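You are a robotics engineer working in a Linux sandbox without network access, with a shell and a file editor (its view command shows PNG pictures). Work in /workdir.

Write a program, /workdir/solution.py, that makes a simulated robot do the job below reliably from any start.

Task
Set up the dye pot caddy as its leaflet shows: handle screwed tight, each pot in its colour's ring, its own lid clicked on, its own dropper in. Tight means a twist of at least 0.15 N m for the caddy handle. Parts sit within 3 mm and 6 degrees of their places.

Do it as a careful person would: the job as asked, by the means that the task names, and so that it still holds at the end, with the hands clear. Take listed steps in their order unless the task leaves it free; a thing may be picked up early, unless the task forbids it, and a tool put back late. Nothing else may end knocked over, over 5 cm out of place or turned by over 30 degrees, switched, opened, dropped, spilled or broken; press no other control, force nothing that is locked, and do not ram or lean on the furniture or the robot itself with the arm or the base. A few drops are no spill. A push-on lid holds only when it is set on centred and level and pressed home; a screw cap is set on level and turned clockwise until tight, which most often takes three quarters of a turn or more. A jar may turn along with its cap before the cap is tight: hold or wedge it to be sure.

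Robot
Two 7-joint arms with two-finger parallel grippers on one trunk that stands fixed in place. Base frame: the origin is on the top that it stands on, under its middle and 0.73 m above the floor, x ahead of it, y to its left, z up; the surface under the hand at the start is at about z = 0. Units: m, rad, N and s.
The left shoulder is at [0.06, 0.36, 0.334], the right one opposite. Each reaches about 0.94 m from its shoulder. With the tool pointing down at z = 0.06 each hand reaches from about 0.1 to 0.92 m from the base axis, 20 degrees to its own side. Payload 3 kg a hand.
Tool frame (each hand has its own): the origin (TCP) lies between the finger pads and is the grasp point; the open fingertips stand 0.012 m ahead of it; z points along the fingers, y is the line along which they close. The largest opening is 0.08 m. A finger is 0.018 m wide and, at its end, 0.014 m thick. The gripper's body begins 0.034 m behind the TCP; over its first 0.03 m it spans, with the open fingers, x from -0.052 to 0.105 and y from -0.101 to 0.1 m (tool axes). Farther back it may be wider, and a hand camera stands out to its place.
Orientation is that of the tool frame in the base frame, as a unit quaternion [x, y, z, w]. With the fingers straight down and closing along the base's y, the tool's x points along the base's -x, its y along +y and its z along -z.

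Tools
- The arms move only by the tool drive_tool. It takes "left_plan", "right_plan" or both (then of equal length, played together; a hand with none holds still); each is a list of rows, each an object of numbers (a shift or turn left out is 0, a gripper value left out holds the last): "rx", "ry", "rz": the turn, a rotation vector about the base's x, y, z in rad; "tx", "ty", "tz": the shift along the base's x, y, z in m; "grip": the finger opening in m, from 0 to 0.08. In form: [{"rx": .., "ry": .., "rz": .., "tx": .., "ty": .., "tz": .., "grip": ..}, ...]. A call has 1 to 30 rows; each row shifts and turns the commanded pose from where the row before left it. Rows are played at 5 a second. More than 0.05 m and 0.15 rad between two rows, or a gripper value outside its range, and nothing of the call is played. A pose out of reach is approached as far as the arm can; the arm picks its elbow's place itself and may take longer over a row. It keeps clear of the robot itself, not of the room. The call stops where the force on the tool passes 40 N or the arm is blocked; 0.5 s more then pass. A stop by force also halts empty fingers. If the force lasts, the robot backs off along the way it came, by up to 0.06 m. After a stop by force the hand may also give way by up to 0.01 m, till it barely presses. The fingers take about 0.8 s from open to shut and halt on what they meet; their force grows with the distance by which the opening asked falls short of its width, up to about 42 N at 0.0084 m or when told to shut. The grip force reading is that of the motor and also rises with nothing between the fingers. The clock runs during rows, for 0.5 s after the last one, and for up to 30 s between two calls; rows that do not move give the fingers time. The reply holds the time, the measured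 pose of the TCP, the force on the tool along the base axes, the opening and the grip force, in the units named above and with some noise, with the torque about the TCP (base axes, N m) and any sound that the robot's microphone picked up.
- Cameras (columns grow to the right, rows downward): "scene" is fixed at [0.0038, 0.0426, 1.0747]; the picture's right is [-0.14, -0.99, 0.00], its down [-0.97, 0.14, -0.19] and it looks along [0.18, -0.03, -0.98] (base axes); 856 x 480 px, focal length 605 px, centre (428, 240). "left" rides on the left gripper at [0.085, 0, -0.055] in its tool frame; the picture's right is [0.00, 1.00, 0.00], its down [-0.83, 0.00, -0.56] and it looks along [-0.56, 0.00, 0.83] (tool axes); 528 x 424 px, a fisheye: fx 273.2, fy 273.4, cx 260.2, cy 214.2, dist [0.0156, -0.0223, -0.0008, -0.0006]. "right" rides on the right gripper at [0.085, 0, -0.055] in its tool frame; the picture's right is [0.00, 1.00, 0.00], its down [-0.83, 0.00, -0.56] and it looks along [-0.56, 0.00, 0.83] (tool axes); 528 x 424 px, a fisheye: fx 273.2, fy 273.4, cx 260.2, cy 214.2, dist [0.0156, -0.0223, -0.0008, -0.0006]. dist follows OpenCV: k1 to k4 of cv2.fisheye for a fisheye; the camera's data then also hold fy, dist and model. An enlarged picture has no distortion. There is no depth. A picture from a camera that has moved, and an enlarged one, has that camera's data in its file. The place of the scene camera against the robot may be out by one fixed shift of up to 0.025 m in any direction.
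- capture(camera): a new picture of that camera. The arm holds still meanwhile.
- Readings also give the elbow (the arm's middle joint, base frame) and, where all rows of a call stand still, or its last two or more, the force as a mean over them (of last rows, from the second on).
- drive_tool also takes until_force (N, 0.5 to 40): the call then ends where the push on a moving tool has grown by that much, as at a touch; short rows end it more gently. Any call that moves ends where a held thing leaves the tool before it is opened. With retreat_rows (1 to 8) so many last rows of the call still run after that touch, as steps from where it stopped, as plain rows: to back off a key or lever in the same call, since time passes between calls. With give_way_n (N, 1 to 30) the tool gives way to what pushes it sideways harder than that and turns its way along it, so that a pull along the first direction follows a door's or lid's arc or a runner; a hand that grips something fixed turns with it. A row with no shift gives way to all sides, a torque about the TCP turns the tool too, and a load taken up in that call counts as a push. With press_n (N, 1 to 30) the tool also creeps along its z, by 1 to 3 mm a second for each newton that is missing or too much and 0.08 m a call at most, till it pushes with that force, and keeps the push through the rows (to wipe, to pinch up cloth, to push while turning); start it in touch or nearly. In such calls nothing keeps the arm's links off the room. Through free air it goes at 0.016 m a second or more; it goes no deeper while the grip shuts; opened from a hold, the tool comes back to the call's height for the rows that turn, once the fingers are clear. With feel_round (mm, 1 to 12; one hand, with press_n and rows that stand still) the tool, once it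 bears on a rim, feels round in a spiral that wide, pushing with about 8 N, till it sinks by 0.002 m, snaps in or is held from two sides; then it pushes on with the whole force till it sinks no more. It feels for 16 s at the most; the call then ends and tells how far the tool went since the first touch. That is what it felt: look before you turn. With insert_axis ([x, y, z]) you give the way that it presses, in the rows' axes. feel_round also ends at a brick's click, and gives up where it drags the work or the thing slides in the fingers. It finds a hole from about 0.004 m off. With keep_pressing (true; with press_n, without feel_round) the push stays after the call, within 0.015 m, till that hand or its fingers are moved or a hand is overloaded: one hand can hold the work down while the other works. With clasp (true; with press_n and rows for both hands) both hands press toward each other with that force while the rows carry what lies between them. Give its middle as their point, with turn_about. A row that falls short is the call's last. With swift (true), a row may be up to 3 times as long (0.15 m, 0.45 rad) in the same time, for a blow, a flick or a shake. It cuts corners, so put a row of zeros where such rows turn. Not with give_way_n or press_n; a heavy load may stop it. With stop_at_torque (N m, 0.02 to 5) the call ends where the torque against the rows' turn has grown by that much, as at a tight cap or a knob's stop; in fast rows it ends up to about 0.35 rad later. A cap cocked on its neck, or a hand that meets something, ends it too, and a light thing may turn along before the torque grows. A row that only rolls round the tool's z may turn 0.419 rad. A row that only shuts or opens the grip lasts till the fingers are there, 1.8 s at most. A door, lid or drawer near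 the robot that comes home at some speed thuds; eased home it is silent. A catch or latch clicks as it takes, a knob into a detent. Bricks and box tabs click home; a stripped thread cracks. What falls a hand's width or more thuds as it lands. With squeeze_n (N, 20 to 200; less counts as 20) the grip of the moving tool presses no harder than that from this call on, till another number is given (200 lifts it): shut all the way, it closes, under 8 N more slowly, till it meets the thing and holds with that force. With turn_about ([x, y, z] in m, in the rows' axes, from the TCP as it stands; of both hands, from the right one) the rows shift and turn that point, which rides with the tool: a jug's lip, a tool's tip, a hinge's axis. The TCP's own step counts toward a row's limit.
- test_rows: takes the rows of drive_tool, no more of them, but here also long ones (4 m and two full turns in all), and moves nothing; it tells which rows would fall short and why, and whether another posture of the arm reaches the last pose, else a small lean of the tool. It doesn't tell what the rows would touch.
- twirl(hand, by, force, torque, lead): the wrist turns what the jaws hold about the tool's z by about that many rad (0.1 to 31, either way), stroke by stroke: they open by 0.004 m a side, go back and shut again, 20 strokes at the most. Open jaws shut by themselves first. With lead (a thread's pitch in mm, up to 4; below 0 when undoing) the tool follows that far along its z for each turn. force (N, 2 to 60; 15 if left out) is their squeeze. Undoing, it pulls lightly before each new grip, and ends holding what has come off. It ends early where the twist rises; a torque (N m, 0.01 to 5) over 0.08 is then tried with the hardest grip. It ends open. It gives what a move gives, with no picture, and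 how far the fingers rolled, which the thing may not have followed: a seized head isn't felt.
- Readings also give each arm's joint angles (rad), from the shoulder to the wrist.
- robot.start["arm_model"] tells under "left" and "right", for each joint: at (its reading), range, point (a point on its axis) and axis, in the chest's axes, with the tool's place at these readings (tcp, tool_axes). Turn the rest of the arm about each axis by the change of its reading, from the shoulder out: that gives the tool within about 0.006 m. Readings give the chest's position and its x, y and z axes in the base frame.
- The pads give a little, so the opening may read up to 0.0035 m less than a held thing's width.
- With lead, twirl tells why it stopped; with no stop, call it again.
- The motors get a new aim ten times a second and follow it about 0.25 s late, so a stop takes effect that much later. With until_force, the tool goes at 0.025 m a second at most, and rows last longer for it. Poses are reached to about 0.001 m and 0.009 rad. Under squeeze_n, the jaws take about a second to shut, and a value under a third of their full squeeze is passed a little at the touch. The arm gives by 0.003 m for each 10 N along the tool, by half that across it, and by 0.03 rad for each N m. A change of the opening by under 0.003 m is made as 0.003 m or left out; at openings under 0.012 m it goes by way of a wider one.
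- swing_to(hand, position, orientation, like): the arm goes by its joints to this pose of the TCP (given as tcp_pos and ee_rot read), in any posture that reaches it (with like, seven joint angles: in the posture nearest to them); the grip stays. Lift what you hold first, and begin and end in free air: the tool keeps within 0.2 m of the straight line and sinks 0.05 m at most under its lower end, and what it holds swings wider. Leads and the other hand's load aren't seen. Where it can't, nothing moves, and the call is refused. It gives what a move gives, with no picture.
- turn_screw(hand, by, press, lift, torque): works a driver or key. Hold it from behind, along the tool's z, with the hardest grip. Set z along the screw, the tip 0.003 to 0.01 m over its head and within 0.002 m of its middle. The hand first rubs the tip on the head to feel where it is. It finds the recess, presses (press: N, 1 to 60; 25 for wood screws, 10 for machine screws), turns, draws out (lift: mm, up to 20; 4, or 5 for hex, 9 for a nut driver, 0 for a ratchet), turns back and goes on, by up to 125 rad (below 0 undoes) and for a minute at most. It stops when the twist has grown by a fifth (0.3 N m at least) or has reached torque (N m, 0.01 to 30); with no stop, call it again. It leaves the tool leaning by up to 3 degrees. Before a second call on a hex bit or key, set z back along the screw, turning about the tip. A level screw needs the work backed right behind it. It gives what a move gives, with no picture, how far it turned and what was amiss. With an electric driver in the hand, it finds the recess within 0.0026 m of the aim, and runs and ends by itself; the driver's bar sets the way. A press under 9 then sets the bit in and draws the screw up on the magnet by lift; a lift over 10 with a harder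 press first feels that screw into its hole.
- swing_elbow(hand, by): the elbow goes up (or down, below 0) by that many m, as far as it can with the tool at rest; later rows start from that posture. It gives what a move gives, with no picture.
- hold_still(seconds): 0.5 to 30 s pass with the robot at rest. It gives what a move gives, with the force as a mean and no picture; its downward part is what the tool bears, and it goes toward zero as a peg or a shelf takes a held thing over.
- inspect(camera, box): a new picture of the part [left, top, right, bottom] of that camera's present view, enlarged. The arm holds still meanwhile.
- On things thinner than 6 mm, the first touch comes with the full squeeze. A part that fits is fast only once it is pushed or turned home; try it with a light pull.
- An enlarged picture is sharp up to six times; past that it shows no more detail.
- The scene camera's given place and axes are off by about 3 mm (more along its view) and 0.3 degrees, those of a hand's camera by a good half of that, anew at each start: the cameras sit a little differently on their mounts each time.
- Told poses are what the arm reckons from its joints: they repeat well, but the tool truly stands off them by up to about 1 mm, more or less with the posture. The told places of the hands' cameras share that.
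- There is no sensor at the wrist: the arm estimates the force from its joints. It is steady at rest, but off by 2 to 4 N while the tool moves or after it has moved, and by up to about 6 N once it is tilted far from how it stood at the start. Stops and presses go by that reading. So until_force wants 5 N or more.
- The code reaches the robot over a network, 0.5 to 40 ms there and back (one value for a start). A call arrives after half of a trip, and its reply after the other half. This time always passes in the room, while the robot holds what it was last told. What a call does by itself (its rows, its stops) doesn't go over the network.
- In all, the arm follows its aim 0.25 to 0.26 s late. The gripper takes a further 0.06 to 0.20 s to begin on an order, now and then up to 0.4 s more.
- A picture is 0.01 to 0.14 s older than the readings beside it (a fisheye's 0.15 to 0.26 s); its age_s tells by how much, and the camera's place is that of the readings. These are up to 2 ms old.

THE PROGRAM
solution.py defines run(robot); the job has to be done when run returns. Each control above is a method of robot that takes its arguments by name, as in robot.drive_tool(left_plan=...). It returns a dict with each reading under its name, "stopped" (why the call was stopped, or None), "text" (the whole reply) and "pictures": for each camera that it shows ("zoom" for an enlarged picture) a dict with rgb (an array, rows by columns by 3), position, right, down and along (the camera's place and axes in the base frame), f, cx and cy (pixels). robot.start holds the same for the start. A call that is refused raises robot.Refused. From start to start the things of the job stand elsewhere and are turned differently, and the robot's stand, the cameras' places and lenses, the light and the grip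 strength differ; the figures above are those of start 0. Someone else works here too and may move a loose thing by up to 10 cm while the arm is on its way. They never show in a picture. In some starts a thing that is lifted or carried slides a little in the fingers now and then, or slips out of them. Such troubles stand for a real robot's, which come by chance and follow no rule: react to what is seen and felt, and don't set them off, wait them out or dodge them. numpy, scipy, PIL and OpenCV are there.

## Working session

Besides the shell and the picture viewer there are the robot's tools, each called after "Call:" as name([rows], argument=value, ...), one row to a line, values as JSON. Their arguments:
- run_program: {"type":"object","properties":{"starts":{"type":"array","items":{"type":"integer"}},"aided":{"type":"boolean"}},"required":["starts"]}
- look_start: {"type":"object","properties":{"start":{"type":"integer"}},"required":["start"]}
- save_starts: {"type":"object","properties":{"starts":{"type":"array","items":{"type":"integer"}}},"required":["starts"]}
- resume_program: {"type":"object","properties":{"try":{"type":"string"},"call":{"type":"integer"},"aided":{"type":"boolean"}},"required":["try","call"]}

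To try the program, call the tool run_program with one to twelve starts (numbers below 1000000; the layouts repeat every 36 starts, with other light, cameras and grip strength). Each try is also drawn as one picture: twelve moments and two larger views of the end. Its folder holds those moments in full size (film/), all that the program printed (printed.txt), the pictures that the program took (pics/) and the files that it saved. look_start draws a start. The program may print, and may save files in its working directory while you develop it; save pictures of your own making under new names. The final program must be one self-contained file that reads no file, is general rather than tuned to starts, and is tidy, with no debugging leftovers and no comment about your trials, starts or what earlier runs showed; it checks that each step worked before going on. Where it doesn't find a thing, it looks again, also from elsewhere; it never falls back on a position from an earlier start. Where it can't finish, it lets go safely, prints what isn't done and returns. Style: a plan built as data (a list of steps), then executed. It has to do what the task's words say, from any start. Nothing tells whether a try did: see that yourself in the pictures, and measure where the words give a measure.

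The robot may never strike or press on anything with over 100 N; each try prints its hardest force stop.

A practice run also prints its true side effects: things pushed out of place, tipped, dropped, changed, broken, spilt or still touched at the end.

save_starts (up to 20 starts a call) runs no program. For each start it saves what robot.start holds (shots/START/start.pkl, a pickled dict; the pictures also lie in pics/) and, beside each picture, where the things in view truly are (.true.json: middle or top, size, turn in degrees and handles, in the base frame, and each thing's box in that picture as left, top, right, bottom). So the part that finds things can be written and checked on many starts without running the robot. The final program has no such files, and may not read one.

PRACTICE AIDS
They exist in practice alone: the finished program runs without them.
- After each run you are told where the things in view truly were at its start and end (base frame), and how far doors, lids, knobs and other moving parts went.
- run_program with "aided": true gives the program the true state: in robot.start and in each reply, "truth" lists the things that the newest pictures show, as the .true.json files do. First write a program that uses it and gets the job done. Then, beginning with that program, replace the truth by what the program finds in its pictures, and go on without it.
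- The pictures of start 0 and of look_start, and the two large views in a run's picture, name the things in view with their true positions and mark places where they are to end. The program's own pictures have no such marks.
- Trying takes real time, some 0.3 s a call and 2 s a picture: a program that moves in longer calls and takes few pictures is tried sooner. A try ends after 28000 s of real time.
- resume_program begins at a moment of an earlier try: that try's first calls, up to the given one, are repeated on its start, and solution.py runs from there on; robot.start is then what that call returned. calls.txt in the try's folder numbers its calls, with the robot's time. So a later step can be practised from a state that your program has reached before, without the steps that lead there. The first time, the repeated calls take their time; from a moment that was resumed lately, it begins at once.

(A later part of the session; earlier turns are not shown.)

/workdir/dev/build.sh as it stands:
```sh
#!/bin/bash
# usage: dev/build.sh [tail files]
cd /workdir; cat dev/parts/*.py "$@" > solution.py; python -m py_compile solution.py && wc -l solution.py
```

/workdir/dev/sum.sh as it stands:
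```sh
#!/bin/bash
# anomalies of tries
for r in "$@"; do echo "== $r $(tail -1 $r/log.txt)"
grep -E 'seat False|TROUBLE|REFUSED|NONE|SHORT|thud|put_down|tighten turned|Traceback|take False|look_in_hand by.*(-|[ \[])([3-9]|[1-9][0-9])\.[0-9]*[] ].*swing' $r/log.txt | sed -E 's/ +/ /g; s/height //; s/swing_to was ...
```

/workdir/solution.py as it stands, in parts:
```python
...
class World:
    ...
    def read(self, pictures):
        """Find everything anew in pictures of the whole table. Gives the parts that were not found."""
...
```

Call:
run_program(starts=[384,385,386,387,388,389,390,391,392,393,394,395])

```text
start 384: the program ran to its end; ended at 605 s after 442 calls; force stops 0; side effects: none; picture: runs/043_start384/film.png
truly, at the start (base frame, m): pot caddy middle [0.199, -0.037, 0.019], turned -96.0 degrees; dye pot middle [0.259, -0.244, 0.029], turned 5.0 degrees; dropper middle [0.452, 0.199, 0.058], turned -73.0 degrees; dye pot middle [0.446, 0.428, 0.029], turned 158.0 degrees; dropper middle [0.422, 0.289, 0.058], turned -73.0 degrees; dye pot middle [0.374, -0.159, 0.029], turned -172.0 degrees; dropper middle [0.466, 0.153, 0.058], turned -73.0 degrees; dye pot middle [0.297, 0.377, 0.029], turned -179.0 degrees; dropper middle [0.436, 0.246, 0.058], turned -73.0 degrees; caddy handle middle [0.428, -0.034, 0.02], turned -120.0 degrees; pot lid middle [0.562, 0.319, 0.011], turned 78.0 degrees; pot lid middle [0.372, -0.338, 0.011], turned 140.0 degrees; pot lid middle [0.241, 0.14, 0.011], turned -159.0 degrees; pot lid middle [0.126, -0.222, 0.011], turned 105.0 degrees; dye pot caddy leaflet middle [0.616, -0.016, 0.133], turned -89.0 degrees; dropper block middle [0.443, 0.222, 0.02], turned -73.0 degrees
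truly, at the end (base frame, m): pot caddy middle [0.199, -0.037, 0.019], turned -94.0 degrees; dye pot middle [0.259, 0.013, 0.037], turned -61.0 degrees; dropper middle [0.259, 0.013, 0.072], turned -99.0 degrees; dropper middle [0.25, -0.097, 0.072], turned -92.0 degrees; dropper middle [0.149, 0.022, 0.072], turned -39.0 degrees; dye pot middle [0.14, -0.088, 0.037], turned 95.0 degrees; dropper middle [0.141, -0.089, 0.072], turned -159.0 degrees; caddy handle middle [0.199, -0.037, 0.091], turned -73.0 degrees; pot lid middle [0.259, 0.013, 0.068], turned -84.0 degrees; pot lid middle [0.25, -0.096, 0.068], turned 46.0 degrees; pot lid middle [0.149, 0.021, 0.068], turned -59.0 degrees; pot lid middle [0.14, -0.088, 0.068], turned -25.0 degrees
The caddy is set up.

start 385: the program ran to its end; ended at 646 s after 458 calls; force stops 0; side effects: none; picture: runs/043_start385/film.png
truly, at the start (base frame, m): pot caddy middle [0.37, -0.07, 0.019], turned 8.0 degrees; dye pot middle [0.272, -0.362, 0.029], turned -32.0 degrees; dropper middle [0.457, 0.181, 0.058], turned -86.0 degrees; dye pot middle [0.366, 0.168, 0.029], turned -94.0 degrees; dropper middle [0.448, 0.276, 0.058], turned -86.0 degrees; dye pot middle [0.472, -0.249, 0.029], turned -148.0 degrees; dropper middle [0.46, 0.133, 0.058], turned -86.0 degrees; dye pot middle [0.196, 0.131, 0.029], turned 61.0 degrees; dropper middle [0.452, 0.231, 0.058], turned -86.0 degrees; caddy handle middle [0.534, -0.377, 0.02], turned -63.0 degrees; pot lid middle [0.197, 0.026, 0.011], turned 84.0 degrees; pot lid middle [0.131, -0.061, 0.011], turned 33.0 degrees; pot lid middle [0.216, 0.248, 0.011], turned -4.0 degrees; pot lid middle [0.399, -0.357, 0.011], turned 33.0 degrees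; dye pot caddy leaflet middle [0.624, -0.11, 0.133], turned -90.0 degrees; dropper block middle [0.454, 0.205, 0.02], turned -86.0 degrees
truly, at the end (base frame, m): pot caddy middle [0.369, -0.07, 0.019], turned 9.0 degrees; dye pot middle [0.306, -0.024, 0.037], turned 24.0 degrees; dropper middle [0.306, -0.023, 0.072], turned -92.0 degrees; dye pot middle [0.414, -0.006, 0.037], turned -76.0 degrees; dropper middle [0.414, -0.005, 0.072], turned -174.0 degrees; dye pot middle [0.323, -0.132, 0.037], turned -102.0 degrees; dropper middle [0.322, -0.133, 0.072], turned -54.0 degrees; dye pot middle [0.433, -0.114, 0.037], turned 17.0 degrees; dropper middle [0.432, -0.114, 0.072], turned -53.0 degrees; caddy handle middle [0.369, -0.07, 0.091], turned -28.0 degrees; pot lid middle [0.306, -0.024, 0.068], turned -107.0 degrees; pot lid middle [0.414, -0.006, 0.068], turned 119.0 degrees; pot lid middle [0.323, -0.132, 0.068], turned -40.0 degrees; pot lid middle [0.433, -0.114, 0.068], turned 57.0 degrees
The caddy is set up.

start 386: the program ran to its end; ended at 830 s after 578 calls; force stops 0; side effects: none; picture: runs/043_start386/film.png
truly, at the start (base frame, m): pot caddy middle [0.335, 0.01, 0.019], turned -100.0 degrees; dye pot middle [0.392, -0.204, 0.029], turned 113.0 degrees; dropper middle [0.371, 0.219, 0.058], turned -92.0 degrees; dye pot middle [0.578, 0.272, 0.029], turned -6.0 degrees; dropper middle [0.371, 0.314, 0.058], turned -92.0 degrees; dye pot middle [0.287, -0.326, 0.029], turned 76.0 degrees; dropper middle [0.369, 0.171, 0.058], turned -92.0 degrees; dye pot middle [0.482, 0.415, 0.029], turned 119.0 degrees; dropper middle [0.371, 0.269, 0.058], turned -92.0 degrees; caddy handle middle [0.103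, -0.115, 0.02], turned 146.0 degrees; pot lid middle [0.213, 0.238, 0.011], turned 142.0 degrees; pot lid middle [0.162, -0.237, 0.011], turned -146.0 degrees; pot lid middle [0.238, 0.357, 0.011], turned 125.0 degrees; pot lid middle [0.122, 0.008, 0.011], turned -170.0 degrees; dye pot caddy leaflet middle [0.574, -0.013, 0.133], turned -90.0 degrees; white two-by-three brick middle [0.303, 0.651, 0.012], turned 88.0 degrees
truly, at the end (base frame, m): pot caddy middle [0.335, 0.01, 0.019], turned -99.0 degrees; dye pot middle [0.399, 0.056, 0.037], turned -160.0 degrees; dropper middle [0.399, 0.056, 0.072], turned -97.0 degrees; dye pot middle [0.38, -0.053, 0.037], turned -143.0 degrees; dropper middle [0.379, -0.053, 0.072], turned -101.0 degrees; dropper middle [0.289, 0.074, 0.072], turned -49.0 degrees; dye pot middle [0.271, -0.035, 0.037], turned 32.0 degrees; dropper middle [0.271, -0.035, 0.072], turned -49.0 degrees; caddy handle middle [0.335, 0.01, 0.091], turned 140.0 degrees; pot lid middle [0.399, 0.056, 0.068], turned -180.0 degrees; pot lid middle [0.38, -0.053, 0.068], turned 174.0 degrees; pot lid middle [0.289, 0.073, 0.068], turned -26.0 degrees; pot lid middle [0.271, -0.035, 0.068], turned 22.0 degrees
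stand the handle on its stud: the handle slipped out of the fingers
put the red dropper in: the red dropper slipped out of the fingers
The caddy is set up.

start 387: the program ran to its end; ended at 630 s after 453 calls; force stops 0; side effects: none; picture: runs/043_start387/film.png
truly, at the start (base frame, m): pot caddy middle [0.378, -0.116, 0.019], turned -98.0 degrees; dye pot middle [0.303, -0.278, 0.029], turned 12.0 degrees; dropper middle [0.458, 0.164, 0.058], turned -103.0 degrees; dye pot middle [0.328, 0.161, 0.029], turned 19.0 degrees; dropper middle [0.478, 0.256, 0.058], turned -103.0 degrees; dye pot middle [0.344, 0.078, 0.029], turned -88.0 degrees; dropper middle [0.448, 0.117, 0.058], turned -103.0 degrees; dye pot middle [0.313, 0.26, 0.029], turned -137.0 degrees; dropper middle [0.469, 0.212, 0.058], turned -103.0 degrees; caddy handle middle [0.163, -0.189, 0.02], turned 20.0 degrees; pot lid middle [0.212, -0.006, 0.011], turned -94.0 degrees; pot lid middle [0.411, -0.305, 0.011], turned 146.0 degrees; pot lid middle [0.186, 0.204, 0.011], turned -15.0 degrees; pot lid middle [0.2, -0.106, 0.011], turned -1.0 degrees; dye pot caddy leaflet middle [0.625, -0.097, 0.133], turned -90.0 degrees; dropper block middle [0.462, 0.188, 0.02], turned -103.0 degrees
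truly, at the end (base frame, m): pot caddy middle [0.377, -0.115, 0.019], turned -96.0 degrees; dye pot middle [0.437, -0.066, 0.037], turned -39.0 degrees; dropper middle [0.437, -0.067, 0.072], turned -124.0 degrees; dye pot middle [0.425, -0.175, 0.037], turned 58.0 degrees; dropper middle [0.425, -0.175, 0.072], turned 147.0 degrees; dye pot middle [0.329, -0.054, 0.037], turned 19.0 degrees; dropper middle [0.329, -0.055, 0.072], turned -4.0 degrees; dye pot middle [0.317, -0.164, 0.037], turned 158.0 degrees; dropper middle [0.317, -0.165, 0.072], turned -78.0 degrees; caddy handle middle [0.377, -0.115, 0.091], turned -20.0 degrees; pot lid middle [0.437, -0.066, 0.068], turned -32.0 degrees; pot lid middle [0.425, -0.175, 0.068], turned 95.0 degrees; pot lid middle [0.329, -0.054, 0.068], turned -170.0 degrees; pot lid middle [0.317, -0.164, 0.068], turned -67.0 degrees
The caddy is set up.

start 388: the program ran to its end; ended at 868 s after 612 calls; force stops 0; side effects: none; picture: runs/043_start388/film.png
truly, at the start (base frame, m): pot caddy middle [0.352, -0.086, 0.019], turned -92.0 degrees; dye pot middle [0.444, -0.367, 0.029], turned 38.0 degrees; dropper middle [0.455, 0.156, 0.058], turned -90.0 degrees; dye pot middle [0.342, 0.228, 0.029], turned -2.0 degrees; dropper middle [0.453, 0.251, 0.058], turned -90.0 degrees; dye pot middle [0.451, -0.254, 0.029], turned -20.0 degrees; dropper middle [0.455, 0.108, 0.058], turned -90.0 degrees; dye pot middle [0.533, 0.129, 0.029], turned -53.0 degrees; dropper middle [0.454, 0.206, 0.058], turned -90.0 degrees; caddy handle middle [0.297, -0.279, 0.02], turned 179.0 degrees; pot lid middle [0.186, 0.217, 0.011], turned 103.0 degrees; pot lid middle [0.269, -0.36, 0.011], turned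 29.0 degrees; pot lid middle [0.298, 0.111, 0.011], turned 68.0 degrees; pot lid middle [0.193, -0.172, 0.011], turned -93.0 degrees; dye pot caddy leaflet middle [0.623, -0.176, 0.133], turned -90.0 degrees; dropper block middle [0.453, 0.18, 0.02], turned -90.0 degrees
truly, at the end (base frame, m): pot caddy middle [0.351, -0.085, 0.019], turned -90.0 degrees; dye pot middle [0.406, -0.031, 0.037], turned 62.0 degrees; dropper middle [0.406, -0.032, 0.072], turned -112.0 degrees; dye pot middle [0.405, -0.141, 0.037], turned 110.0 degrees; dropper middle [0.405, -0.141, 0.072], turned 150.0 degrees; dye pot middle [0.296, -0.031, 0.037], turned 78.0 degrees; dropper middle [0.297, -0.032, 0.072], turned -164.0 degrees; dye pot middle [0.296, -0.141, 0.037], turned -120.0 degrees; dropper middle [0.295, -0.141, 0.072], turned -75.0 degrees; caddy handle middle [0.351, -0.085, 0.091], turned 147.0 degrees; pot lid middle [0.406, -0.031, 0.068], turned 151.0 degrees; pot lid middle [0.405, -0.141, 0.068], turned -31.0 degrees; pot lid middle [0.296, -0.031, 0.068], turned -155.0 degrees; pot lid middle [0.296, -0.141, 0.068], turned 44.0 degrees
set the red pot in its ring: the red pot slipped out of the fingers
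click the green lid on: the green lid slipped out of the fingers
The caddy is set up.

start 389: the program ran to its end; ended at 737 s after 512 calls; force stops 0; side effects: none; picture: runs/043_start389/film.png
truly, at the start (base frame, m): pot caddy middle [0.312, 0.057, 0.019], turned -84.0 degrees; dye pot middle [0.302, -0.121, 0.029], turned 0.0 degrees; dropper middle [0.376, 0.261, 0.058], turned -98.0 degrees; dye pot middle [0.225, 0.331, 0.029], turned -154.0 degrees; dropper middle [0.388, 0.354, 0.058], turned -98.0 degrees; dye pot middle [0.286, -0.227, 0.029], turned -77.0 degrees; dropper middle [0.369, 0.213, 0.058], turned -98.0 degrees; dye pot middle [0.145, 0.241, 0.029], turned 119.0 degrees; dropper middle [0.382, 0.31, 0.058], turned -98.0 degrees; caddy handle middle [0.425, -0.193, 0.02], turned -41.0 degrees; pot lid middle [0.509, 0.355, 0.011], turned -105.0 degrees; pot lid middle [0.217, -0.331, 0.011], turned 90.0 degrees; pot lid middle [0.136, 0.101, 0.011], turned 65.0 degrees; pot lid middle [0.022, -0.155, 0.011], turned 162.0 degrees; dye pot caddy leaflet middle [0.574, 0.04, 0.133], turned -90.0 degrees; dropper block middle [0.378, 0.285, 0.02], turned -98.0 degrees
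truly, at the end (base frame, m): pot caddy middle [0.311, 0.055, 0.019], turned -81.0 degrees; dye pot middle [0.358, 0.119, 0.037], turned -9.0 degrees; dropper middle [0.359, 0.119, 0.072], turned -105.0 degrees; dye pot middle [0.375, 0.009, 0.037], turned -139.0 degrees; dropper middle [0.375, 0.008, 0.072], turned -23.0 degrees; dye pot middle [0.248, 0.102, 0.037], turned -22.0 degrees; dropper middle [0.248, 0.103, 0.072], turned -52.0 degrees; dye pot middle [0.266, -0.008, 0.037], turned 84.0 degrees; dropper middle [0.265, -0.008, 0.072], turned -120.0 degrees; caddy handle middle [0.311, 0.055, 0.091], turned 127.0 degrees; pot lid middle [0.358, 0.119, 0.068], turned -123.0 degrees; pot lid middle [0.375, 0.009, 0.068], turned 45.0 degrees; pot lid middle [0.248, 0.102, 0.068], turned -150.0 degrees; pot lid middle [0.266, -0.008, 0.068], turned 14.0 degrees
set the red pot in its ring: the red pot is not where it was
The caddy is set up.

start 390: the program ran to its end; ended at 667 s after 471 calls; force stops 0; side effects: none; picture: runs/043_start390/film.png
truly, at the start (base frame, m): pot caddy middle [0.346, 0.095, 0.019], turned -93.0 degrees; dye pot middle [0.211, -0.125, 0.029], turned 76.0 degrees; dropper middle [0.449, 0.338, 0.058], turned -87.0 degrees; dye pot middle [0.224, 0.384, 0.029], turned 48.0 degrees; dropper middle [0.442, 0.432, 0.058], turned -87.0 degrees; dye pot middle [0.294, -0.109, 0.029], turned -2.0 degrees; dropper middle [0.451, 0.29, 0.058], turned -87.0 degrees; dye pot middle [0.196, 0.213, 0.029], turned -171.0 degrees; dropper middle [0.445, 0.388, 0.058], turned -87.0 degrees; caddy handle middle [0.401, -0.196, 0.02], turned -55.0 degrees; pot lid middle [0.339, 0.255, 0.011], turned 111.0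 degrees; pot lid middle [0.125, -0.195, 0.011], turned -60.0 degrees; pot lid middle [0.335, 0.349, 0.011], turned -10.0 degrees; pot lid middle [0.429, -0.077, 0.011], turned 171.0 degrees; dye pot caddy leaflet middle [0.605, 0.076, 0.133], turned -88.0 degrees; dropper block middle [0.446, 0.362, 0.02], turned -87.0 degrees
truly, at the end (base frame, m): pot caddy middle [0.345, 0.094, 0.019], turned -90.0 degrees; dye pot middle [0.401, 0.15, 0.037], turned 62.0 degrees; dropper middle [0.402, 0.151, 0.072], turned -11.0 degrees; dye pot middle [0.401, 0.041, 0.037], turned 4.0 degrees; dropper middle [0.4, 0.041, 0.072], turned 153.0 degrees; dye pot middle [0.29, 0.15, 0.037], turned 37.0 degrees; dropper middle [0.29, 0.15, 0.072], turned -27.0 degrees; dye pot middle [0.292, 0.039, 0.037], turned 160.0 degrees; dropper middle [0.292, 0.039, 0.072], turned -154.0 degrees; caddy handle middle [0.345, 0.094, 0.091], turned 23.0 degrees; pot lid middle [0.401, 0.15, 0.068], turned 58.0 degrees; pot lid middle [0.401, 0.041, 0.068], turned -98.0 degrees; pot lid middle [0.29, 0.15, 0.068], turned -61.0 degrees; pot lid middle [0.292, 0.039, 0.068], turned -158.0 degrees
The caddy is set up.

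start 391: the program ran to its end; ended at 617 s after 453 calls; force stops 0; side effects: none; picture: runs/043_start391/film.png
truly, at the start (base frame, m): pot caddy middle [0.378, -0.039, 0.019], turned -73.0 degrees; dropper middle [0.465, 0.178, 0.058], turned -98.0 degrees; dye pot middle [0.548, 0.357, 0.029], turned -27.0 degrees; dropper middle [0.477, 0.272, 0.058], turned -98.0 degrees; dye pot middle [0.189, -0.283, 0.029], turned 178.0 degrees; dropper middle [0.458, 0.13, 0.058], turned -98.0 degrees; dye pot middle [0.446, 0.391, 0.029], turned -173.0 degrees; dropper middle [0.471, 0.227, 0.058], turned -98.0 degrees; caddy handle middle [0.524, -0.331, 0.02], turned 46.0 degrees; pot lid middle [0.236, 0.146, 0.011], turned -106.0 degrees; pot lid middle [0.322, -0.26, 0.011], turned 26.0 degrees; pot lid middle [0.212, 0.365, 0.011], turned -83.0 degrees; pot lid middle [0.284, -0.362, 0.011], turned 2.0 degrees; dye pot caddy leaflet middle [0.624, -0.01, 0.133], turned -90.0 degrees; dropper block middle [0.467, 0.202, 0.02], turned -98.0 degrees
truly, at the end (base frame, m): pot caddy middle [0.377, -0.039, 0.019], turned -73.0 degrees; dye pot middle [0.414, 0.03, 0.037], turned -115.0 degrees; dropper middle [0.413, 0.03, 0.072], turned 122.0 degrees; dye pot middle [0.446, -0.075, 0.037], turned -121.0 degrees; dropper middle [0.445, -0.075, 0.072], turned 99.0 degrees; dye pot middle [0.308, -0.004, 0.037], turned -120.0 degrees; dropper middle [0.308, -0.003, 0.072], turned -141.0 degrees; dye pot middle [0.341, -0.109, 0.037], turned 55.0 degrees; dropper middle [0.342, -0.11, 0.072], turned -95.0 degrees; caddy handle middle [0.377, -0.039, 0.091], turned 168.0 degrees; pot lid middle [0.414, 0.03, 0.068], turned -50.0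 degrees; pot lid middle [0.446, -0.075, 0.068], turned 28.0 degrees; pot lid middle [0.308, -0.004, 0.068], turned 130.0 degrees; pot lid middle [0.341, -0.109, 0.068], turned 132.0 degrees
The caddy is set up.

start 392: the program ran to its end; ended at 598 s after 449 calls; force stops 0; side effects: none; picture: runs/043_start392/film.png
truly, at the start (base frame, m): pot caddy middle [0.374, 0.109, 0.019], turned 57.0 degrees; dye pot middle [0.402, -0.291, 0.029], turned 27.0 degrees; dropper middle [0.447, 0.372, 0.058], turned -105.0 degrees; dye pot middle [0.356, 0.343, 0.029], turned -95.0 degrees; dropper middle [0.471, 0.463, 0.058], turned -105.0 degrees; dye pot middle [0.415, -0.088, 0.029], turned 43.0 degrees; dropper middle [0.435, 0.325, 0.058], turned -105.0 degrees; dye pot middle [0.076, 0.127, 0.029], turned -14.0 degrees; dropper middle [0.46, 0.42, 0.058], turned -105.0 degrees; caddy handle middle [0.204, -0.035, 0.02], turned -89.0 degrees; pot lid middle [0.303, 0.497, 0.011], turned -47.0 degrees; pot lid middle [0.236, -0.265, 0.011], turned 122.0 degrees; pot lid middle [0.222, 0.335, 0.011], turned -68.0 degrees; pot lid middle [0.309, -0.094, 0.011], turned -132.0 degrees; dye pot caddy leaflet middle [0.624, 0.063, 0.133], turned -90.0 degrees; dropper block middle [0.452, 0.395, 0.02], turned -105.0 degrees
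truly, at the end (base frame, m): pot caddy middle [0.372, 0.11, 0.019], turned 58.0 degrees; dye pot middle [0.296, 0.092, 0.037], turned 146.0 degrees; dropper middle [0.296, 0.092, 0.072], turned -145.0 degrees; dye pot middle [0.354, 0.185, 0.037], turned -141.0 degrees; dropper middle [0.354, 0.186, 0.072], turned -123.0 degrees; dye pot middle [0.391, 0.035, 0.037], turned 63.0 degrees; dropper middle [0.391, 0.035, 0.072], turned -99.0 degrees; dye pot middle [0.449, 0.127, 0.037], turned -84.0 degrees; dropper middle [0.449, 0.128, 0.072], turned 132.0 degrees; caddy handle middle [0.372, 0.11, 0.091], turned 5.0 degrees; pot lid middle [0.296, 0.092, 0.068], turned 170.0 degrees; pot lid middle [0.354, 0.185, 0.068], turned 128.0 degrees; pot lid middle [0.391, 0.035, 0.068], turned -77.0 degrees; pot lid middle [0.449, 0.127, 0.068], turned -164.0 degrees
The caddy is set up.

start 393: the program ran to its end; ended at 641 s after 471 calls; force stops 0; side effects: none; picture: runs/043_start393/film.png
truly, at the start (base frame, m): pot caddy middle [0.363, 0.092, 0.019], turned -92.0 degrees; dye pot middle [0.335, -0.189, 0.029], turned 140.0 degrees; dropper middle [0.467, 0.349, 0.058], turned -92.0 degrees; dye pot middle [0.313, 0.262, 0.029], turned -93.0 degrees; dropper middle [0.469, 0.444, 0.058], turned -92.0 degrees; dye pot middle [0.538, -0.193, 0.029], turned 160.0 degrees; dropper middle [0.465, 0.301, 0.058], turned -92.0 degrees; dye pot middle [0.364, 0.354, 0.029], turned 91.0 degrees; dropper middle [0.468, 0.399, 0.058], turned -92.0 degrees; caddy handle middle [0.145, -0.096, 0.02], turned -151.0 degrees; pot lid middle [0.191, 0.103, 0.011], turned 130.0 degrees; pot lid middle [0.17, -0.218, 0.011], turned 61.0 degrees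; pot lid middle [0.269, 0.415, 0.011], turned -129.0 degrees; pot lid middle [0.263, -0.076, 0.011], turned -92.0 degrees; dye pot caddy leaflet middle [0.615, 0.092, 0.133], turned -90.0 degrees; dropper block middle [0.466, 0.373, 0.02], turned -92.0 degrees
truly, at the end (base frame, m): pot caddy middle [0.362, 0.092, 0.019], turned -88.0 degrees; dye pot middle [0.417, 0.148, 0.037], turned 121.0 degrees; dropper middle [0.417, 0.148, 0.072], turned -114.0 degrees; dye pot middle [0.418, 0.039, 0.037], turned -123.0 degrees; dropper middle [0.418, 0.039, 0.072], turned 157.0 degrees; dye pot middle [0.306, 0.144, 0.037], turned 56.0 degrees; dropper middle [0.307, 0.144, 0.072], turned -32.0 degrees; dye pot middle [0.31, 0.035, 0.037], turned 121.0 degrees; dropper middle [0.31, 0.035, 0.072], turned -68.0 degrees; caddy handle middle [0.362, 0.092, 0.091], turned 158.0 degrees; pot lid middle [0.417, 0.148, 0.068], turned 110.0 degrees; pot lid middle [0.418, 0.039, 0.068], turned 17.0 degrees; pot lid middle [0.306, 0.144, 0.068], turned 105.0 degrees; pot lid middle [0.31, 0.035, 0.068], turned 141.0 degrees
The caddy is set up.

start 394: the program ran to its end; ended at 736 s after 517 calls; force stops 0; side effects: none; picture: runs/043_start394/film.png
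truly, at the start (base frame, m): pot caddy middle [0.362, -0.123, 0.019], turned -86.0 degrees; dye pot middle [0.4, -0.47, 0.029], turned 165.0 degrees; dropper middle [0.471, 0.116, 0.058], turned -94.0 degrees; dye pot middle [0.117, 0.196, 0.029], turned -69.0 degrees; dropper middle [0.476, 0.211, 0.058], turned -94.0 degrees; dye pot middle [0.307, 0.034, 0.029], turned -77.0 degrees; dropper middle [0.467, 0.068, 0.058], turned -94.0 degrees; dye pot middle [0.209, 0.064, 0.029], turned -62.0 degrees; dropper middle [0.474, 0.166, 0.058], turned -94.0 degrees; caddy handle middle [0.226, -0.365, 0.02], turned -93.0 degrees; pot lid middle [0.297, 0.155, 0.011], turned 109.0 degrees; pot lid middle [0.484, -0.393, 0.011], turned 97.0 degrees; pot lid middle [0.249, 0.248, 0.011], turned -165.0 degrees; pot lid middle [0.374, -0.312, 0.011], turned 178.0 degrees; dye pot caddy leaflet middle [0.625, -0.094, 0.133], turned -89.0 degrees; dropper block middle [0.471, 0.14, 0.02], turned -94.0 degrees
truly, at the end (base frame, m): pot caddy middle [0.361, -0.122, 0.019], turned -84.0 degrees; dye pot middle [0.41, -0.062, 0.037], turned -121.0 degrees; dropper middle [0.41, -0.062, 0.072], turned -118.0 degrees; dropper middle [0.422, -0.17, 0.072], turned 92.0 degrees; dye pot middle [0.3, -0.072, 0.037], turned -93.0 degrees; dropper middle [0.3, -0.072, 0.072], turned -133.0 degrees; dye pot middle [0.312, -0.183, 0.037], turned -77.0 degrees; dropper middle [0.312, -0.184, 0.072], turned -96.0 degrees; caddy handle middle [0.361, -0.122, 0.091], turned 126.0 degrees; pot lid middle [0.41, -0.062, 0.068], turned 153.0 degrees; pot lid middle [0.421, -0.17, 0.068], turned 180.0 degrees; pot lid middle [0.3, -0.072, 0.068], turned 67.0 degrees; pot lid middle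 [0.312, -0.183, 0.068], turned 81.0 degrees
click the yellow lid on: the yellow lid is not where it was
The caddy is set up.

start 395: the program ran to its end; ended at 652 s after 478 calls; force stops 0; side effects: none; picture: runs/043_start395/film.png
truly, at the start (base frame, m): pot caddy middle [0.241, -0.026, 0.019], turned -163.0 degrees; dye pot middle [0.616, -0.233, 0.029], turned -7.0 degrees; dropper middle [0.438, 0.262, 0.058], turned -99.0 degrees; dye pot middle [0.314, 0.161, 0.029], turned -18.0 degrees; dropper middle [0.451, 0.356, 0.058], turned -99.0 degrees; dye pot middle [0.444, 0.064, 0.029], turned -39.0 degrees; dropper middle [0.43, 0.215, 0.058], turned -99.0 degrees; dye pot middle [0.144, 0.191, 0.029], turned 23.0 degrees; dropper middle [0.445, 0.312, 0.058], turned -99.0 degrees; caddy handle middle [0.369, -0.202, 0.02], turned 7.0 degrees; pot lid middle [0.234, 0.308, 0.011], turned -114.0 degrees; pot lid middle [0.103, -0.238, 0.011], turned -81.0 degrees; pot lid middle [0.572, 0.357, 0.011], turned 17.0 degrees; pot lid middle [0.296, -0.365, 0.011], turned -122.0 degrees; dropper block middle [0.44, 0.287, 0.02], turned -99.0 degrees; dye pot caddy leaflet middle [0.615, 0.078, 0.133], turned -92.0 degrees
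truly, at the end (base frame, m): pot caddy middle [0.241, -0.027, 0.019], turned -161.0 degrees; dye pot middle [0.311, -0.062, 0.037], turned 118.0 degrees; dropper middle [0.312, -0.062, 0.072], turned -73.0 degrees; dye pot middle [0.207, -0.097, 0.037], turned -60.0 degrees; dropper middle [0.206, -0.098, 0.072], turned -170.0 degrees; dye pot middle [0.276, 0.042, 0.037], turned -140.0 degrees; dropper middle [0.276, 0.042, 0.072], turned -95.0 degrees; dye pot middle [0.171, 0.007, 0.037], turned -121.0 degrees; dropper middle [0.172, 0.007, 0.072], turned -118.0 degrees; caddy handle middle [0.241, -0.027, 0.091], turned -18.0 degrees; pot lid middle [0.311, -0.062, 0.068], turned -43.0 degrees; pot lid middle [0.207, -0.097, 0.068], turned 148.0 degrees; pot lid middle [0.276, 0.042, 0.068], turned -91.0 degrees; pot lid middle [0.171, 0.007, 0.068], turned -27.0 degrees
The caddy is set up.
```

```bash
cd /workdir; cp -r dev/parts dev/parts_043; W=100 dev/sum.sh runs/043*
```

```text
== runs/043_start384  442  605.1 END cpu 73
45 put_down [ 0.4 -0.0184 0. ] lean 0|129 tighten turned 19.2 |
== runs/043_start385  458  645.8 END cpu 65
43 put_down [ 0.48 -0.4696 0. ] lean 0|133 tighten turned 19.1 |236 seat False 12.1 mm, off [-0. 0.] |
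== runs/043_start386  577  829.8 END cpu 98
41 put_down [ 0.373 -0.3332 0.022 ] lean 92|50 glide TROUBLE the handle slipped out of the fingers|98 put_down [ 0.44 -0.3332 0. ] lean 0|98 REFUSED it found no way there|188 tighten turned 19.0 |263 seat False 10.6 mm, off [ 0.3 -1.6] |273 seat False 8.5 mm, off [-0.1 -5.3] |437 glide TROUBLE the red dropper slipped out of the fingers|
== runs/043_start387  452  629.5 END cpu 74
40 put_down [ 0.32 -0.4185 0. ] lean 0|40 REFUSED it found no way there|137 tighten turned 19.0 |257 look_in_hand by [0.8 0.1 4.7] swing 0.4 lean 0.4 score 0.27 0.94 0.93 0.90 0.42 0.32 0.25 0.38|
== runs/043_start388  612  867.6 END cpu 115
44 put_down [ 0.5 -0.4972 0. ] lean 0|44 take_stance NONE of 0 |44 take_stance NONE of 0 |143 tighten turned 19.1 |159 travel TROUBLE the red pot slipped out of the fingers|207 put_down [ 0.4 -0.4175 0. ] lean 0|336 look_in_hand by [0.8 0.2 3.7] swing -0.1 lean 0.2 score 0.96 0.95 0.95 0.77 0.21 0.16 0.10 0.23|397 look_in_hand by [0.7 0.3 3.6] swing -0.2 lean 0.3 score 0.95 0.95 0.95 0.93 0.36 0.31 0.28 0.23|400 glide TROUBLE the green lid slipped out of the fingers|
== runs/043_start389  512  737.3 END cpu 97
42 put_down [ 0.42 -0.2811 0. ] lean 0|42 take_stance NONE of 0 |142 tighten turned 19.2 |152 look_at TROUBLE the red pot is not where it was score 0.09|264 test_rows r SHORT row 3, 4, 5 (row 3: the arm would meet the robot's body; short by 0.004 m and |267 test_rows r SHORT row 4, 5 (row 4: the arm would meet the robot's body; short by 0.024 m and 0.0|
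== runs/043_start390  470  666.6 END cpu 68
41 put_down [ 0.38 -0.2289 0. ] lean 0|41 REFUSED it found no way there|147 tighten turned 19.1 |
== runs/043_start391  453  616.5 END cpu 65
41 put_down [0.32 0.2691 0. ] lean 0|129 tighten turned 19.1 |185 test_rows l SHORT5 meet the robot's body; short by 0.014 m and 0.0 rad|188 test_rows l SHORT row 3, 4, 5 (row 3: the arm would meet the robot's body; short by 0.009 m and |
== runs/043_start392  448  597.9 END cpu 70
44 put_down [ 0.2 -0.0189 0. ] lean 0|44 REFUSED it found no way there|130 tighten turned 19.1 |381 look_in_hand by [ 0.3 0.1 20.2] swing -0.5 lean 0.8 score 0.42 0.58 0.69 0.70 0.70 0.76 0.81 0.2|387 look_in_hand by [-0.5 -0. 4.7] swing 1.5 lean 1.6 score 0.72 0.94 0.94 0.94 0.72 0.53 0.53 0.62|
== runs/043_start393  471  640.6 END cpu 70
44 put_down [ 0.353 -0.2894 0.022 ] lean 92|70 put_down [ 0.42 -0.2894 0. ] lean 0|165 tighten turned 19.0 |
== runs/043_start394  515  735.6 END cpu 91
45 put_down [ 0.193 -0.4155 0.022 ] lean 92|45 take_stance NONE of 0 |45 take_stance NONE of 0 |45 take_stance NONE of 0 |45 REFUSED it found no way there|45 REFUSED it found no way there|67 put_down [ 0.26 -0.4155 0. ] lean 0|153 tighten turned 19.1 |293 look_at TROUBLE the yellow lid is not where it was score 0.18|
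== runs/043_start395  478  652.4 END cpu 77
41 put_down [ 0.4 -0.1987 0. ] lean 0|125 tighten turned 19.2 |190 look_in_hand by [2.7 0.1 4.1] swing -0.4 lean 0.2 score 0.57 0.88 0.87 0.86 0.56 0.38 0.38 0.49|259 test_rows l SHORT row 4, 5 (row 4: the arm would meet the robot's body; short by 0.024 m and 0.0|261 test_rows l SHORT row 4, 5 (row 4: the arm would meet the robot's body; short by 0.024 m and 0.0|263 test_rows l SHORT row 4, 5 (row 4: the arm would meet the robot's body; short by 0.024 m and 0.0|265 test_rows l SHORT row 3, 4, 5 (row 3: the arm would meet the robot's body; short by 0.022 m and |265 take_stance NONE of 16 |265 take False |268 test_rows l SHORT row 4, 5 (row 4: the arm would meet the robot's body; short by 0.021 m and 0.0|268 take_stance NONE of 1 |268 take False |271 test_rows l SHORT5 meet the robot's body; short by 0.009 m and 0.0 rad|273 test_rows l SHORT row 3, 4, 5 (row 3: the arm would meet the robot's body; short by 0.013 m and |275 test_rows l SHORT row 3, 4, 5 (row 3: the arm would meet the robot's body; short by 0.012 m and |287 put_down [0.28 0.2213 0. ] lean 0|
```

View /workdir/runs/043_start388/film.png

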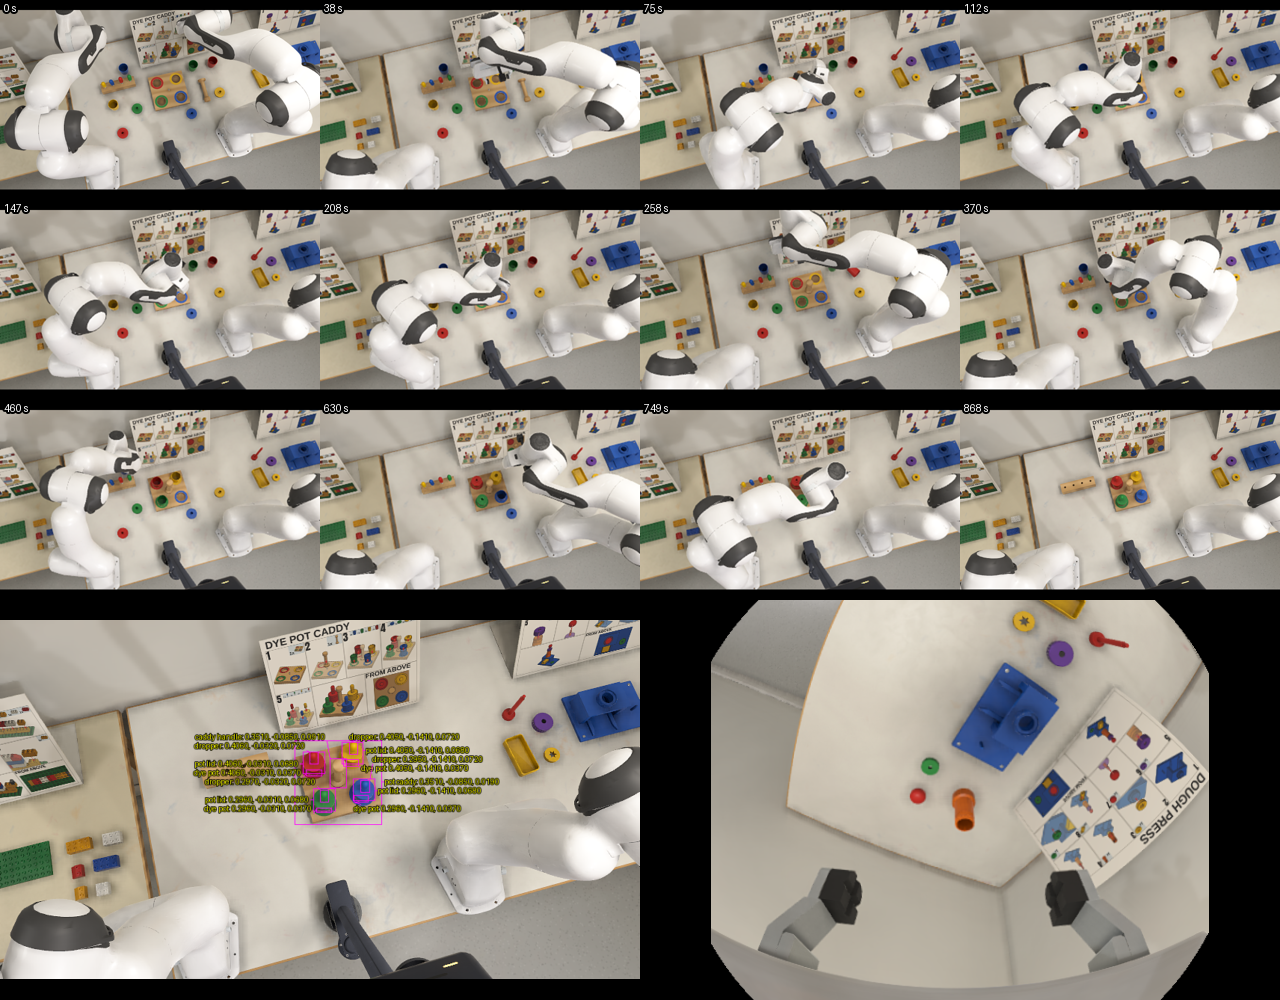

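```bash
cd /workdir; awk '$1>=228 && $1<=246' runs/043_start385/log.txt | cut -c1-200 | sed -E 's/ +/ /g'; echo; awk '$1>=252 && $1<=285' runs/043_start386/log.txt | cut -c1-200| sed -E 's/ +/ /g'
```

```text
 228 349.8 swing r dq 0.03 -> p [ 0.4311 -0.1155 0.1947] F [-1. 0. -0.] gap 0.0505 
 229 349.8 test_rows r 
 229 349.8 take_stance right yaw -246 tilt -10 roll 0 cost 0.28 q [ 0.18 -0.09 0.37 2.57 0.33 0.66 -1.71] 
 231 350.9 capture r 
 232 350.9 inspect r {'box': [148, 163, 367, 382]} 
 232 350.9 look_in_hand by [ 2. -0.1 -1. ] swing -0.2 lean 0.3 score 0.88 0.67 0.61 0.49 0.44 0.45 0.44 0.88
 233 350.9 inspect r {'box': [198, 55, 318, 175]} 
 233 350.9 look_at_caddy [ 0.3681 -0.0698 0.0008] 9.3 score 0.97
 234 353.1 drive r [-0.0018 0.0024 -0.1156 0.0053 0.0006 -0. ] -> p [ 0.4299 -0.1126 0.0793] F [-0. 1. -1.] gap 0.0505 
 235 354.6 drive r [ 0.0002 -0.0001 -0.0309 -0.0037 0.0017 -0. ] {'until_force': 7} -> p [ 0.43 -0.1128 0.0669] F [-1. 0. 1.] gap 0.0505 STOP: stopped in row 5 (right hand): the force on
 236 356.3 drive r [0 0 0 0 0 0] {'press_n': 7} -> p [ 0.4303 -0.1129 0.0666] F [-2. -1. 8.] gap 0.0505 
 236 356.3 seat False height 12.1 mm, off [-0. 0.] 
 237 358.5 drive r [-0.0002 0.0002 0.1284 -0.0052 -0.0044 -0.0017] -> p [ 0.4298 -0.1124 0.193 ] F [-1. 2. -0.] gap 0.0505 
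 238 358.5 test_rows r 
 238 358.5 take_stance right yaw -246 tilt -10 roll 0 cost 0.33 q [ 0.18 -0.09 0.38 2.57 0.34 0.66 -1.71] 
 240 359.7 capture r 
 241 359.7 inspect r {'box': [146, 160, 368, 382]} 
 241 359.7 look_in_hand by [0. 0. 0.] swing 0.0 lean 0.5 score 0.90 0.89 0.61 0.46 0.40 0.35 0.38 0.86
 242 359.7 inspect r {'box': [197, 53, 317, 173]} 
 242 359.7 look_at_caddy [ 0.368 -0.0697 0.0007] 9.3 score 0.97
 243 361.9 drive r [ 0.0002 -0.0002 -0.1136 0.0075 0.004 -0. ] -> p [ 0.4299 -0.113 0.0788] F [ 0. -0. -1.] gap 0.0505 
 244 363.5 drive r [ 0.0001 0.0004 -0.0304 -0.0011 0.0043 -0. ] {'until_force': 7} -> p [ 0.4302 -0.1127 0.0668] F [ 0. -0. 2.] gap 0.0505 STOP: stopped in row 5 (right hand): the force on
 245 365.2 drive r [0 0 0 0 0 0] {'press_n': 7} -> p [ 0.4302 -0.1127 0.0667] F [ 0. -2. 6.] gap 0.0505 
 246 369.1 drive r [0 0 0 0 0 0] {'press_n': 7, 'feel_round': 4} -> p [ 0.4306 -0.1139 0.055 ] F [-0. 1. 2.] gap 0.0505 STOP: stopped in row 6 (right hand): it sank and bears again, or is held
 246 369.1 seat True height 0.6 mm, off [ 0.9 -2. ] 

 252 391.5 inspect l {'box': [145, 165, 367, 386]} 
 252 391.5 look_in_hand by [0. 0. 0.] swing 0.0 lean 0.1 score 0.73 0.72 0.57 0.39 0.37 0.34 0.39 0.47
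 252 391.5 take True 
 253 394.4 swing l dq 0.01 -> p [0.4477 0.1161 0.2396] F [ 0. -1. 0.] gap 0.0497 
 254 395.6 swing l dq 0.02 -> p [0.2895 0.0744 0.1949] F [-2. 1. -1.] gap 0.0497 
 255 395.6 test_rows l 
 255 395.6 take_stance left yaw -99 tilt -10 roll 0 cost 0.61 q [ 0.6 -0.36 0.32 2.87 0.47 0.55 -1.22] 
 257 396.6 capture l 
 258 396.6 inspect l {'box': [145, 165, 367, 386]} 
 258 396.6 look_in_hand by [0. 0. 0.] swing 0.0 lean 0.3 score 0.70 0.56 0.62 0.56 0.38 0.46 0.50 0.53
 259 396.6 inspect l {'box': [198, 55, 318, 175]} 
 259 396.6 look_at_caddy [0.335 0.0104 0.0008] -99.4 score 0.97
 260 398.7 drive l [-0.0002 -0.0002 -0.1158 0.0022 0.0039 -0. ] -> p [0.2899 0.0747 0.0796] F [-0. 1. 2.] gap 0.0497 
 261 400.1 drive l [-0.0002 -0.0008 -0.0002 0.0005 0. 0.0032] -> p [0.2898 0.0739 0.0795] F [ 0. 0. -0.] gap 0.0497 
 262 401.6 drive l [-0.0001 0. -0.0311 0.0005 0. 0. ] {'until_force': 7} -> p [0.2901 0.0724 0.0659] F [-1. -1. 0.] gap 0.0497 STOP: stopped in row 5 (left hand): the force on the
 263 403.4 drive l [0 0 0 0 0 0] {'press_n': 7} -> p [0.29 0.0723 0.065 ] F [-2. -3. 7.] gap 0.0497 
 263 403.4 seat False height 10.6 mm, off [ 0.3 -1.6] 
 264 405.5 drive l [-0.0003 0.0016 0.1302 0.0005 0. 0.0032] -> p [0.2888 0.075 0.1934] F [-0. 0. -1.] gap 0.0497 
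 265 405.5 test_rows l 
 265 405.5 take_stance left yaw -99 tilt -10 roll 0 cost 0.63 q [ 0.55 -0.36 0.37 2.86 0.5 0.56 -1.25] 
 267 406.6 capture l 
 268 406.6 inspect l {'box': [145, 165, 367, 386]} 
 268 406.6 look_in_hand by [0. 0. 0.] swing 0.0 lean 0.2 score 0.73 0.61 0.59 0.44 0.40 0.43 0.46 0.48
 269 406.6 inspect l {'box': [201, 58, 321, 178]} 
 269 406.6 look_at_caddy [0.3351 0.0105 0.0006] -99.4 score 0.97
 270 408.7 drive l [ 0.001 -0.0011 -0.1141 -0.0026 -0.003 -0. ] -> p [0.29 0.0739 0.0794] F [-2. -0. 1.] gap 0.0497 
 271 410.2 drive l [-0.0002 0.0001 -0.0311 0.0002 -0.0033 -0. ] {'until_force': 7} -> p [0.2906 0.0738 0.0687] F [0. 2. 1.] gap 0.0497 STOP: stopped in row 5 (left hand): the force on the to
 272 412.0 drive l [0 0 0 0 0 0] {'press_n': 7} -> p [0.2909 0.0733 0.0684] F [-0. 2. 7.] gap 0.0497 
 273 415.9 drive l [0 0 0 0 0 0] {'press_n': 7, 'feel_round': 4} -> p [0.2905 0.0696 0.0627] F [ 1. -0. 0.] gap 0.0497 STOP: stopped in row 6 (left hand): it sank and bears again, or is held fro
 273 415.9 seat False height 8.5 mm, off [-0.1 -5.3] 
 274 418.0 drive l [-0.0007 0.0044 0.1307 0.0191 -0.0162 -0.0005] -> p [0.2896 0.0749 0.1933] F [-0. 1. -0.] gap 0.0497 
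 275 418.0 test_rows l 
 275 418.0 take_stance left yaw -99 tilt -10 roll 0 cost 0.64 q [ 0.55 -0.36 0.37 2.86 0.5 0.56 -1.25] 
 277 419.2 capture l 
 278 419.2 inspect l {'box': [145, 165, 367, 386]} 
 278 419.2 look_in_hand by [-1.4 0.3 -0.6] swing -19.9 lean 20.3 score 0.52 0.42 0.49 0.40 0.45 0.40 0.41 0.24 0.45 0.66 0.05 0.66 0.03 0.75 0.45 0.52 0.12 0.42 0.19 0.47 0.41 0.49 0.44 0.35 0.17 
 279 419.2 inspect l {'box': [199, 58, 319, 178]} 
 279 419.2 look_at_caddy [0.335 0.0105 0.0004] -99.4 score 0.97
 280 421.6 drive l [-0.0001 0. 0.0023 -0.3482 0.0605 -0. ] -> p [0.29 0.0746 0.1961] F [ 1. 0. -1.] gap 0.0497 
 281 423.5 drive l [-0.0005 0.0003 -0.1184 0.0057 -0.0024 0. ] -> p [0.2895 0.0748 0.0773] F [ 1. 1. -1.] gap 0.0497 
 282 425.0 drive l [ 0. 0.0001 -0.0306 -0.0029 0.001 -0. ] {'until_force': 7} -> p [0.2895 0.0752 0.0663] F [ 0. -0. 1.] gap 0.0497 STOP: stopped in row 5 (left hand): the force on the
 283 426.7 drive l [0 0 0 0 0 0] {'press_n': 7} -> p [0.2896 0.0751 0.0662] F [0. 2. 7.] gap 0.0497 
 284 433.2 drive l [0 0 0 0 0 0] {'press_n': 7, 'feel_round': 4} -> p [0.2897 0.0777 0.0562] F [1. 0. 1.] gap 0.0493 STOP: stopped in row 6 (left hand): it sank and bears again, or is held from t
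 284 433.2 seat True height 3.5 mm, off [1.3 2.9] 
 285 434.3 drive l [0 0 0 0 0 0] -> p [0.2897 0.0777 0.0562] F [ 1. 0. -0.] gap 0.0745 
```

```bash
cd /workdir; dev/build.sh; awk 'length>120' solution.py; grep -n "open(\|truth\|pickle\|import " solution.py; python -m pyflakes solution.py 2>&1 | head -3; python - <<'E'
import ast,re,collections
src=open('solution.py').read(); t=ast.parse(src)
words=collections.Counter(re.findall(r'[A-Za-z_][A-Za-z_0-9]*',src))
defs=set()
for n in ast.walk(t):
    if isinstance(n,(ast.FunctionDef,ast.ClassDef)): defs.add(n.name)
    if isinstance(n,(ast.Import,ast.ImportFrom)): defs|={a.asname or a.name for a in n.names}
    if isinstance(n,ast.Name) and isinstance(n.ctx,ast.Store): defs.add(n.id)
    if isinstance(n,ast.Attribute) and isinstance(n.ctx,ast.Store): defs.add(n.attr)
print('used once:',[d for d in defs if words[d]<2])
for f in ast.walk(t):
    if isinstance(f,ast.FunctionDef):
        loads={n.id for n in ast.walk(f) if isinstance(n,ast.Name) and isinstance(n.ctx,ast.Load)}
        st={n.id for n in ast.walk(f) if isinstance(n,ast.Name) and isinstance(n.ctx,ast.Store)}|{a.arg for a in f.args.args}
        un=st-loads-{'_','self'}
        if un: print(f.name,un)
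E
grep -n -i "trial\|start [0-9]\|earlier run\|debug\|todo" solution.py; tail -25 solution.py
```

```text
1965 solution.py
7:import heapq
8:import itertools
9:from contextlib import suppress
10:from dataclasses import dataclass, replace
11:from functools import lru_cache, partial
13:import cv2
14:import numpy as np
15:from scipy.ndimage import uniform_filter
16:from scipy.optimize import minimize
17:from scipy.spatial.transform import Rotation
python3.13: No module named pyflakes
used once: ['run', '__str__']
taken_up {'vote'}
        if step.failures == ATTEMPTS:
            return
        try:
            if upset and step.stage:
                job.recover(thorough=step.failures > 1)
            step.action()
            step.done, upset = True, False
        except MISHAPS as trouble:
            print(f'{step.words}: {trouble}')
            step.failures, upset = step.failures + 1, True


def run(robot):
    job = Job(robot)
    plan = plan_for(job)
    execute(job, plan)
    try:
        job.finish()
    except MISHAPS as trouble:
        print('The hands are not parked:', trouble)
    for step in plan:
        if not step.done:
            print('NOT DONE:', step.words)
    if all(step.done for step in plan):
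        print('The caddy is set up.')
```

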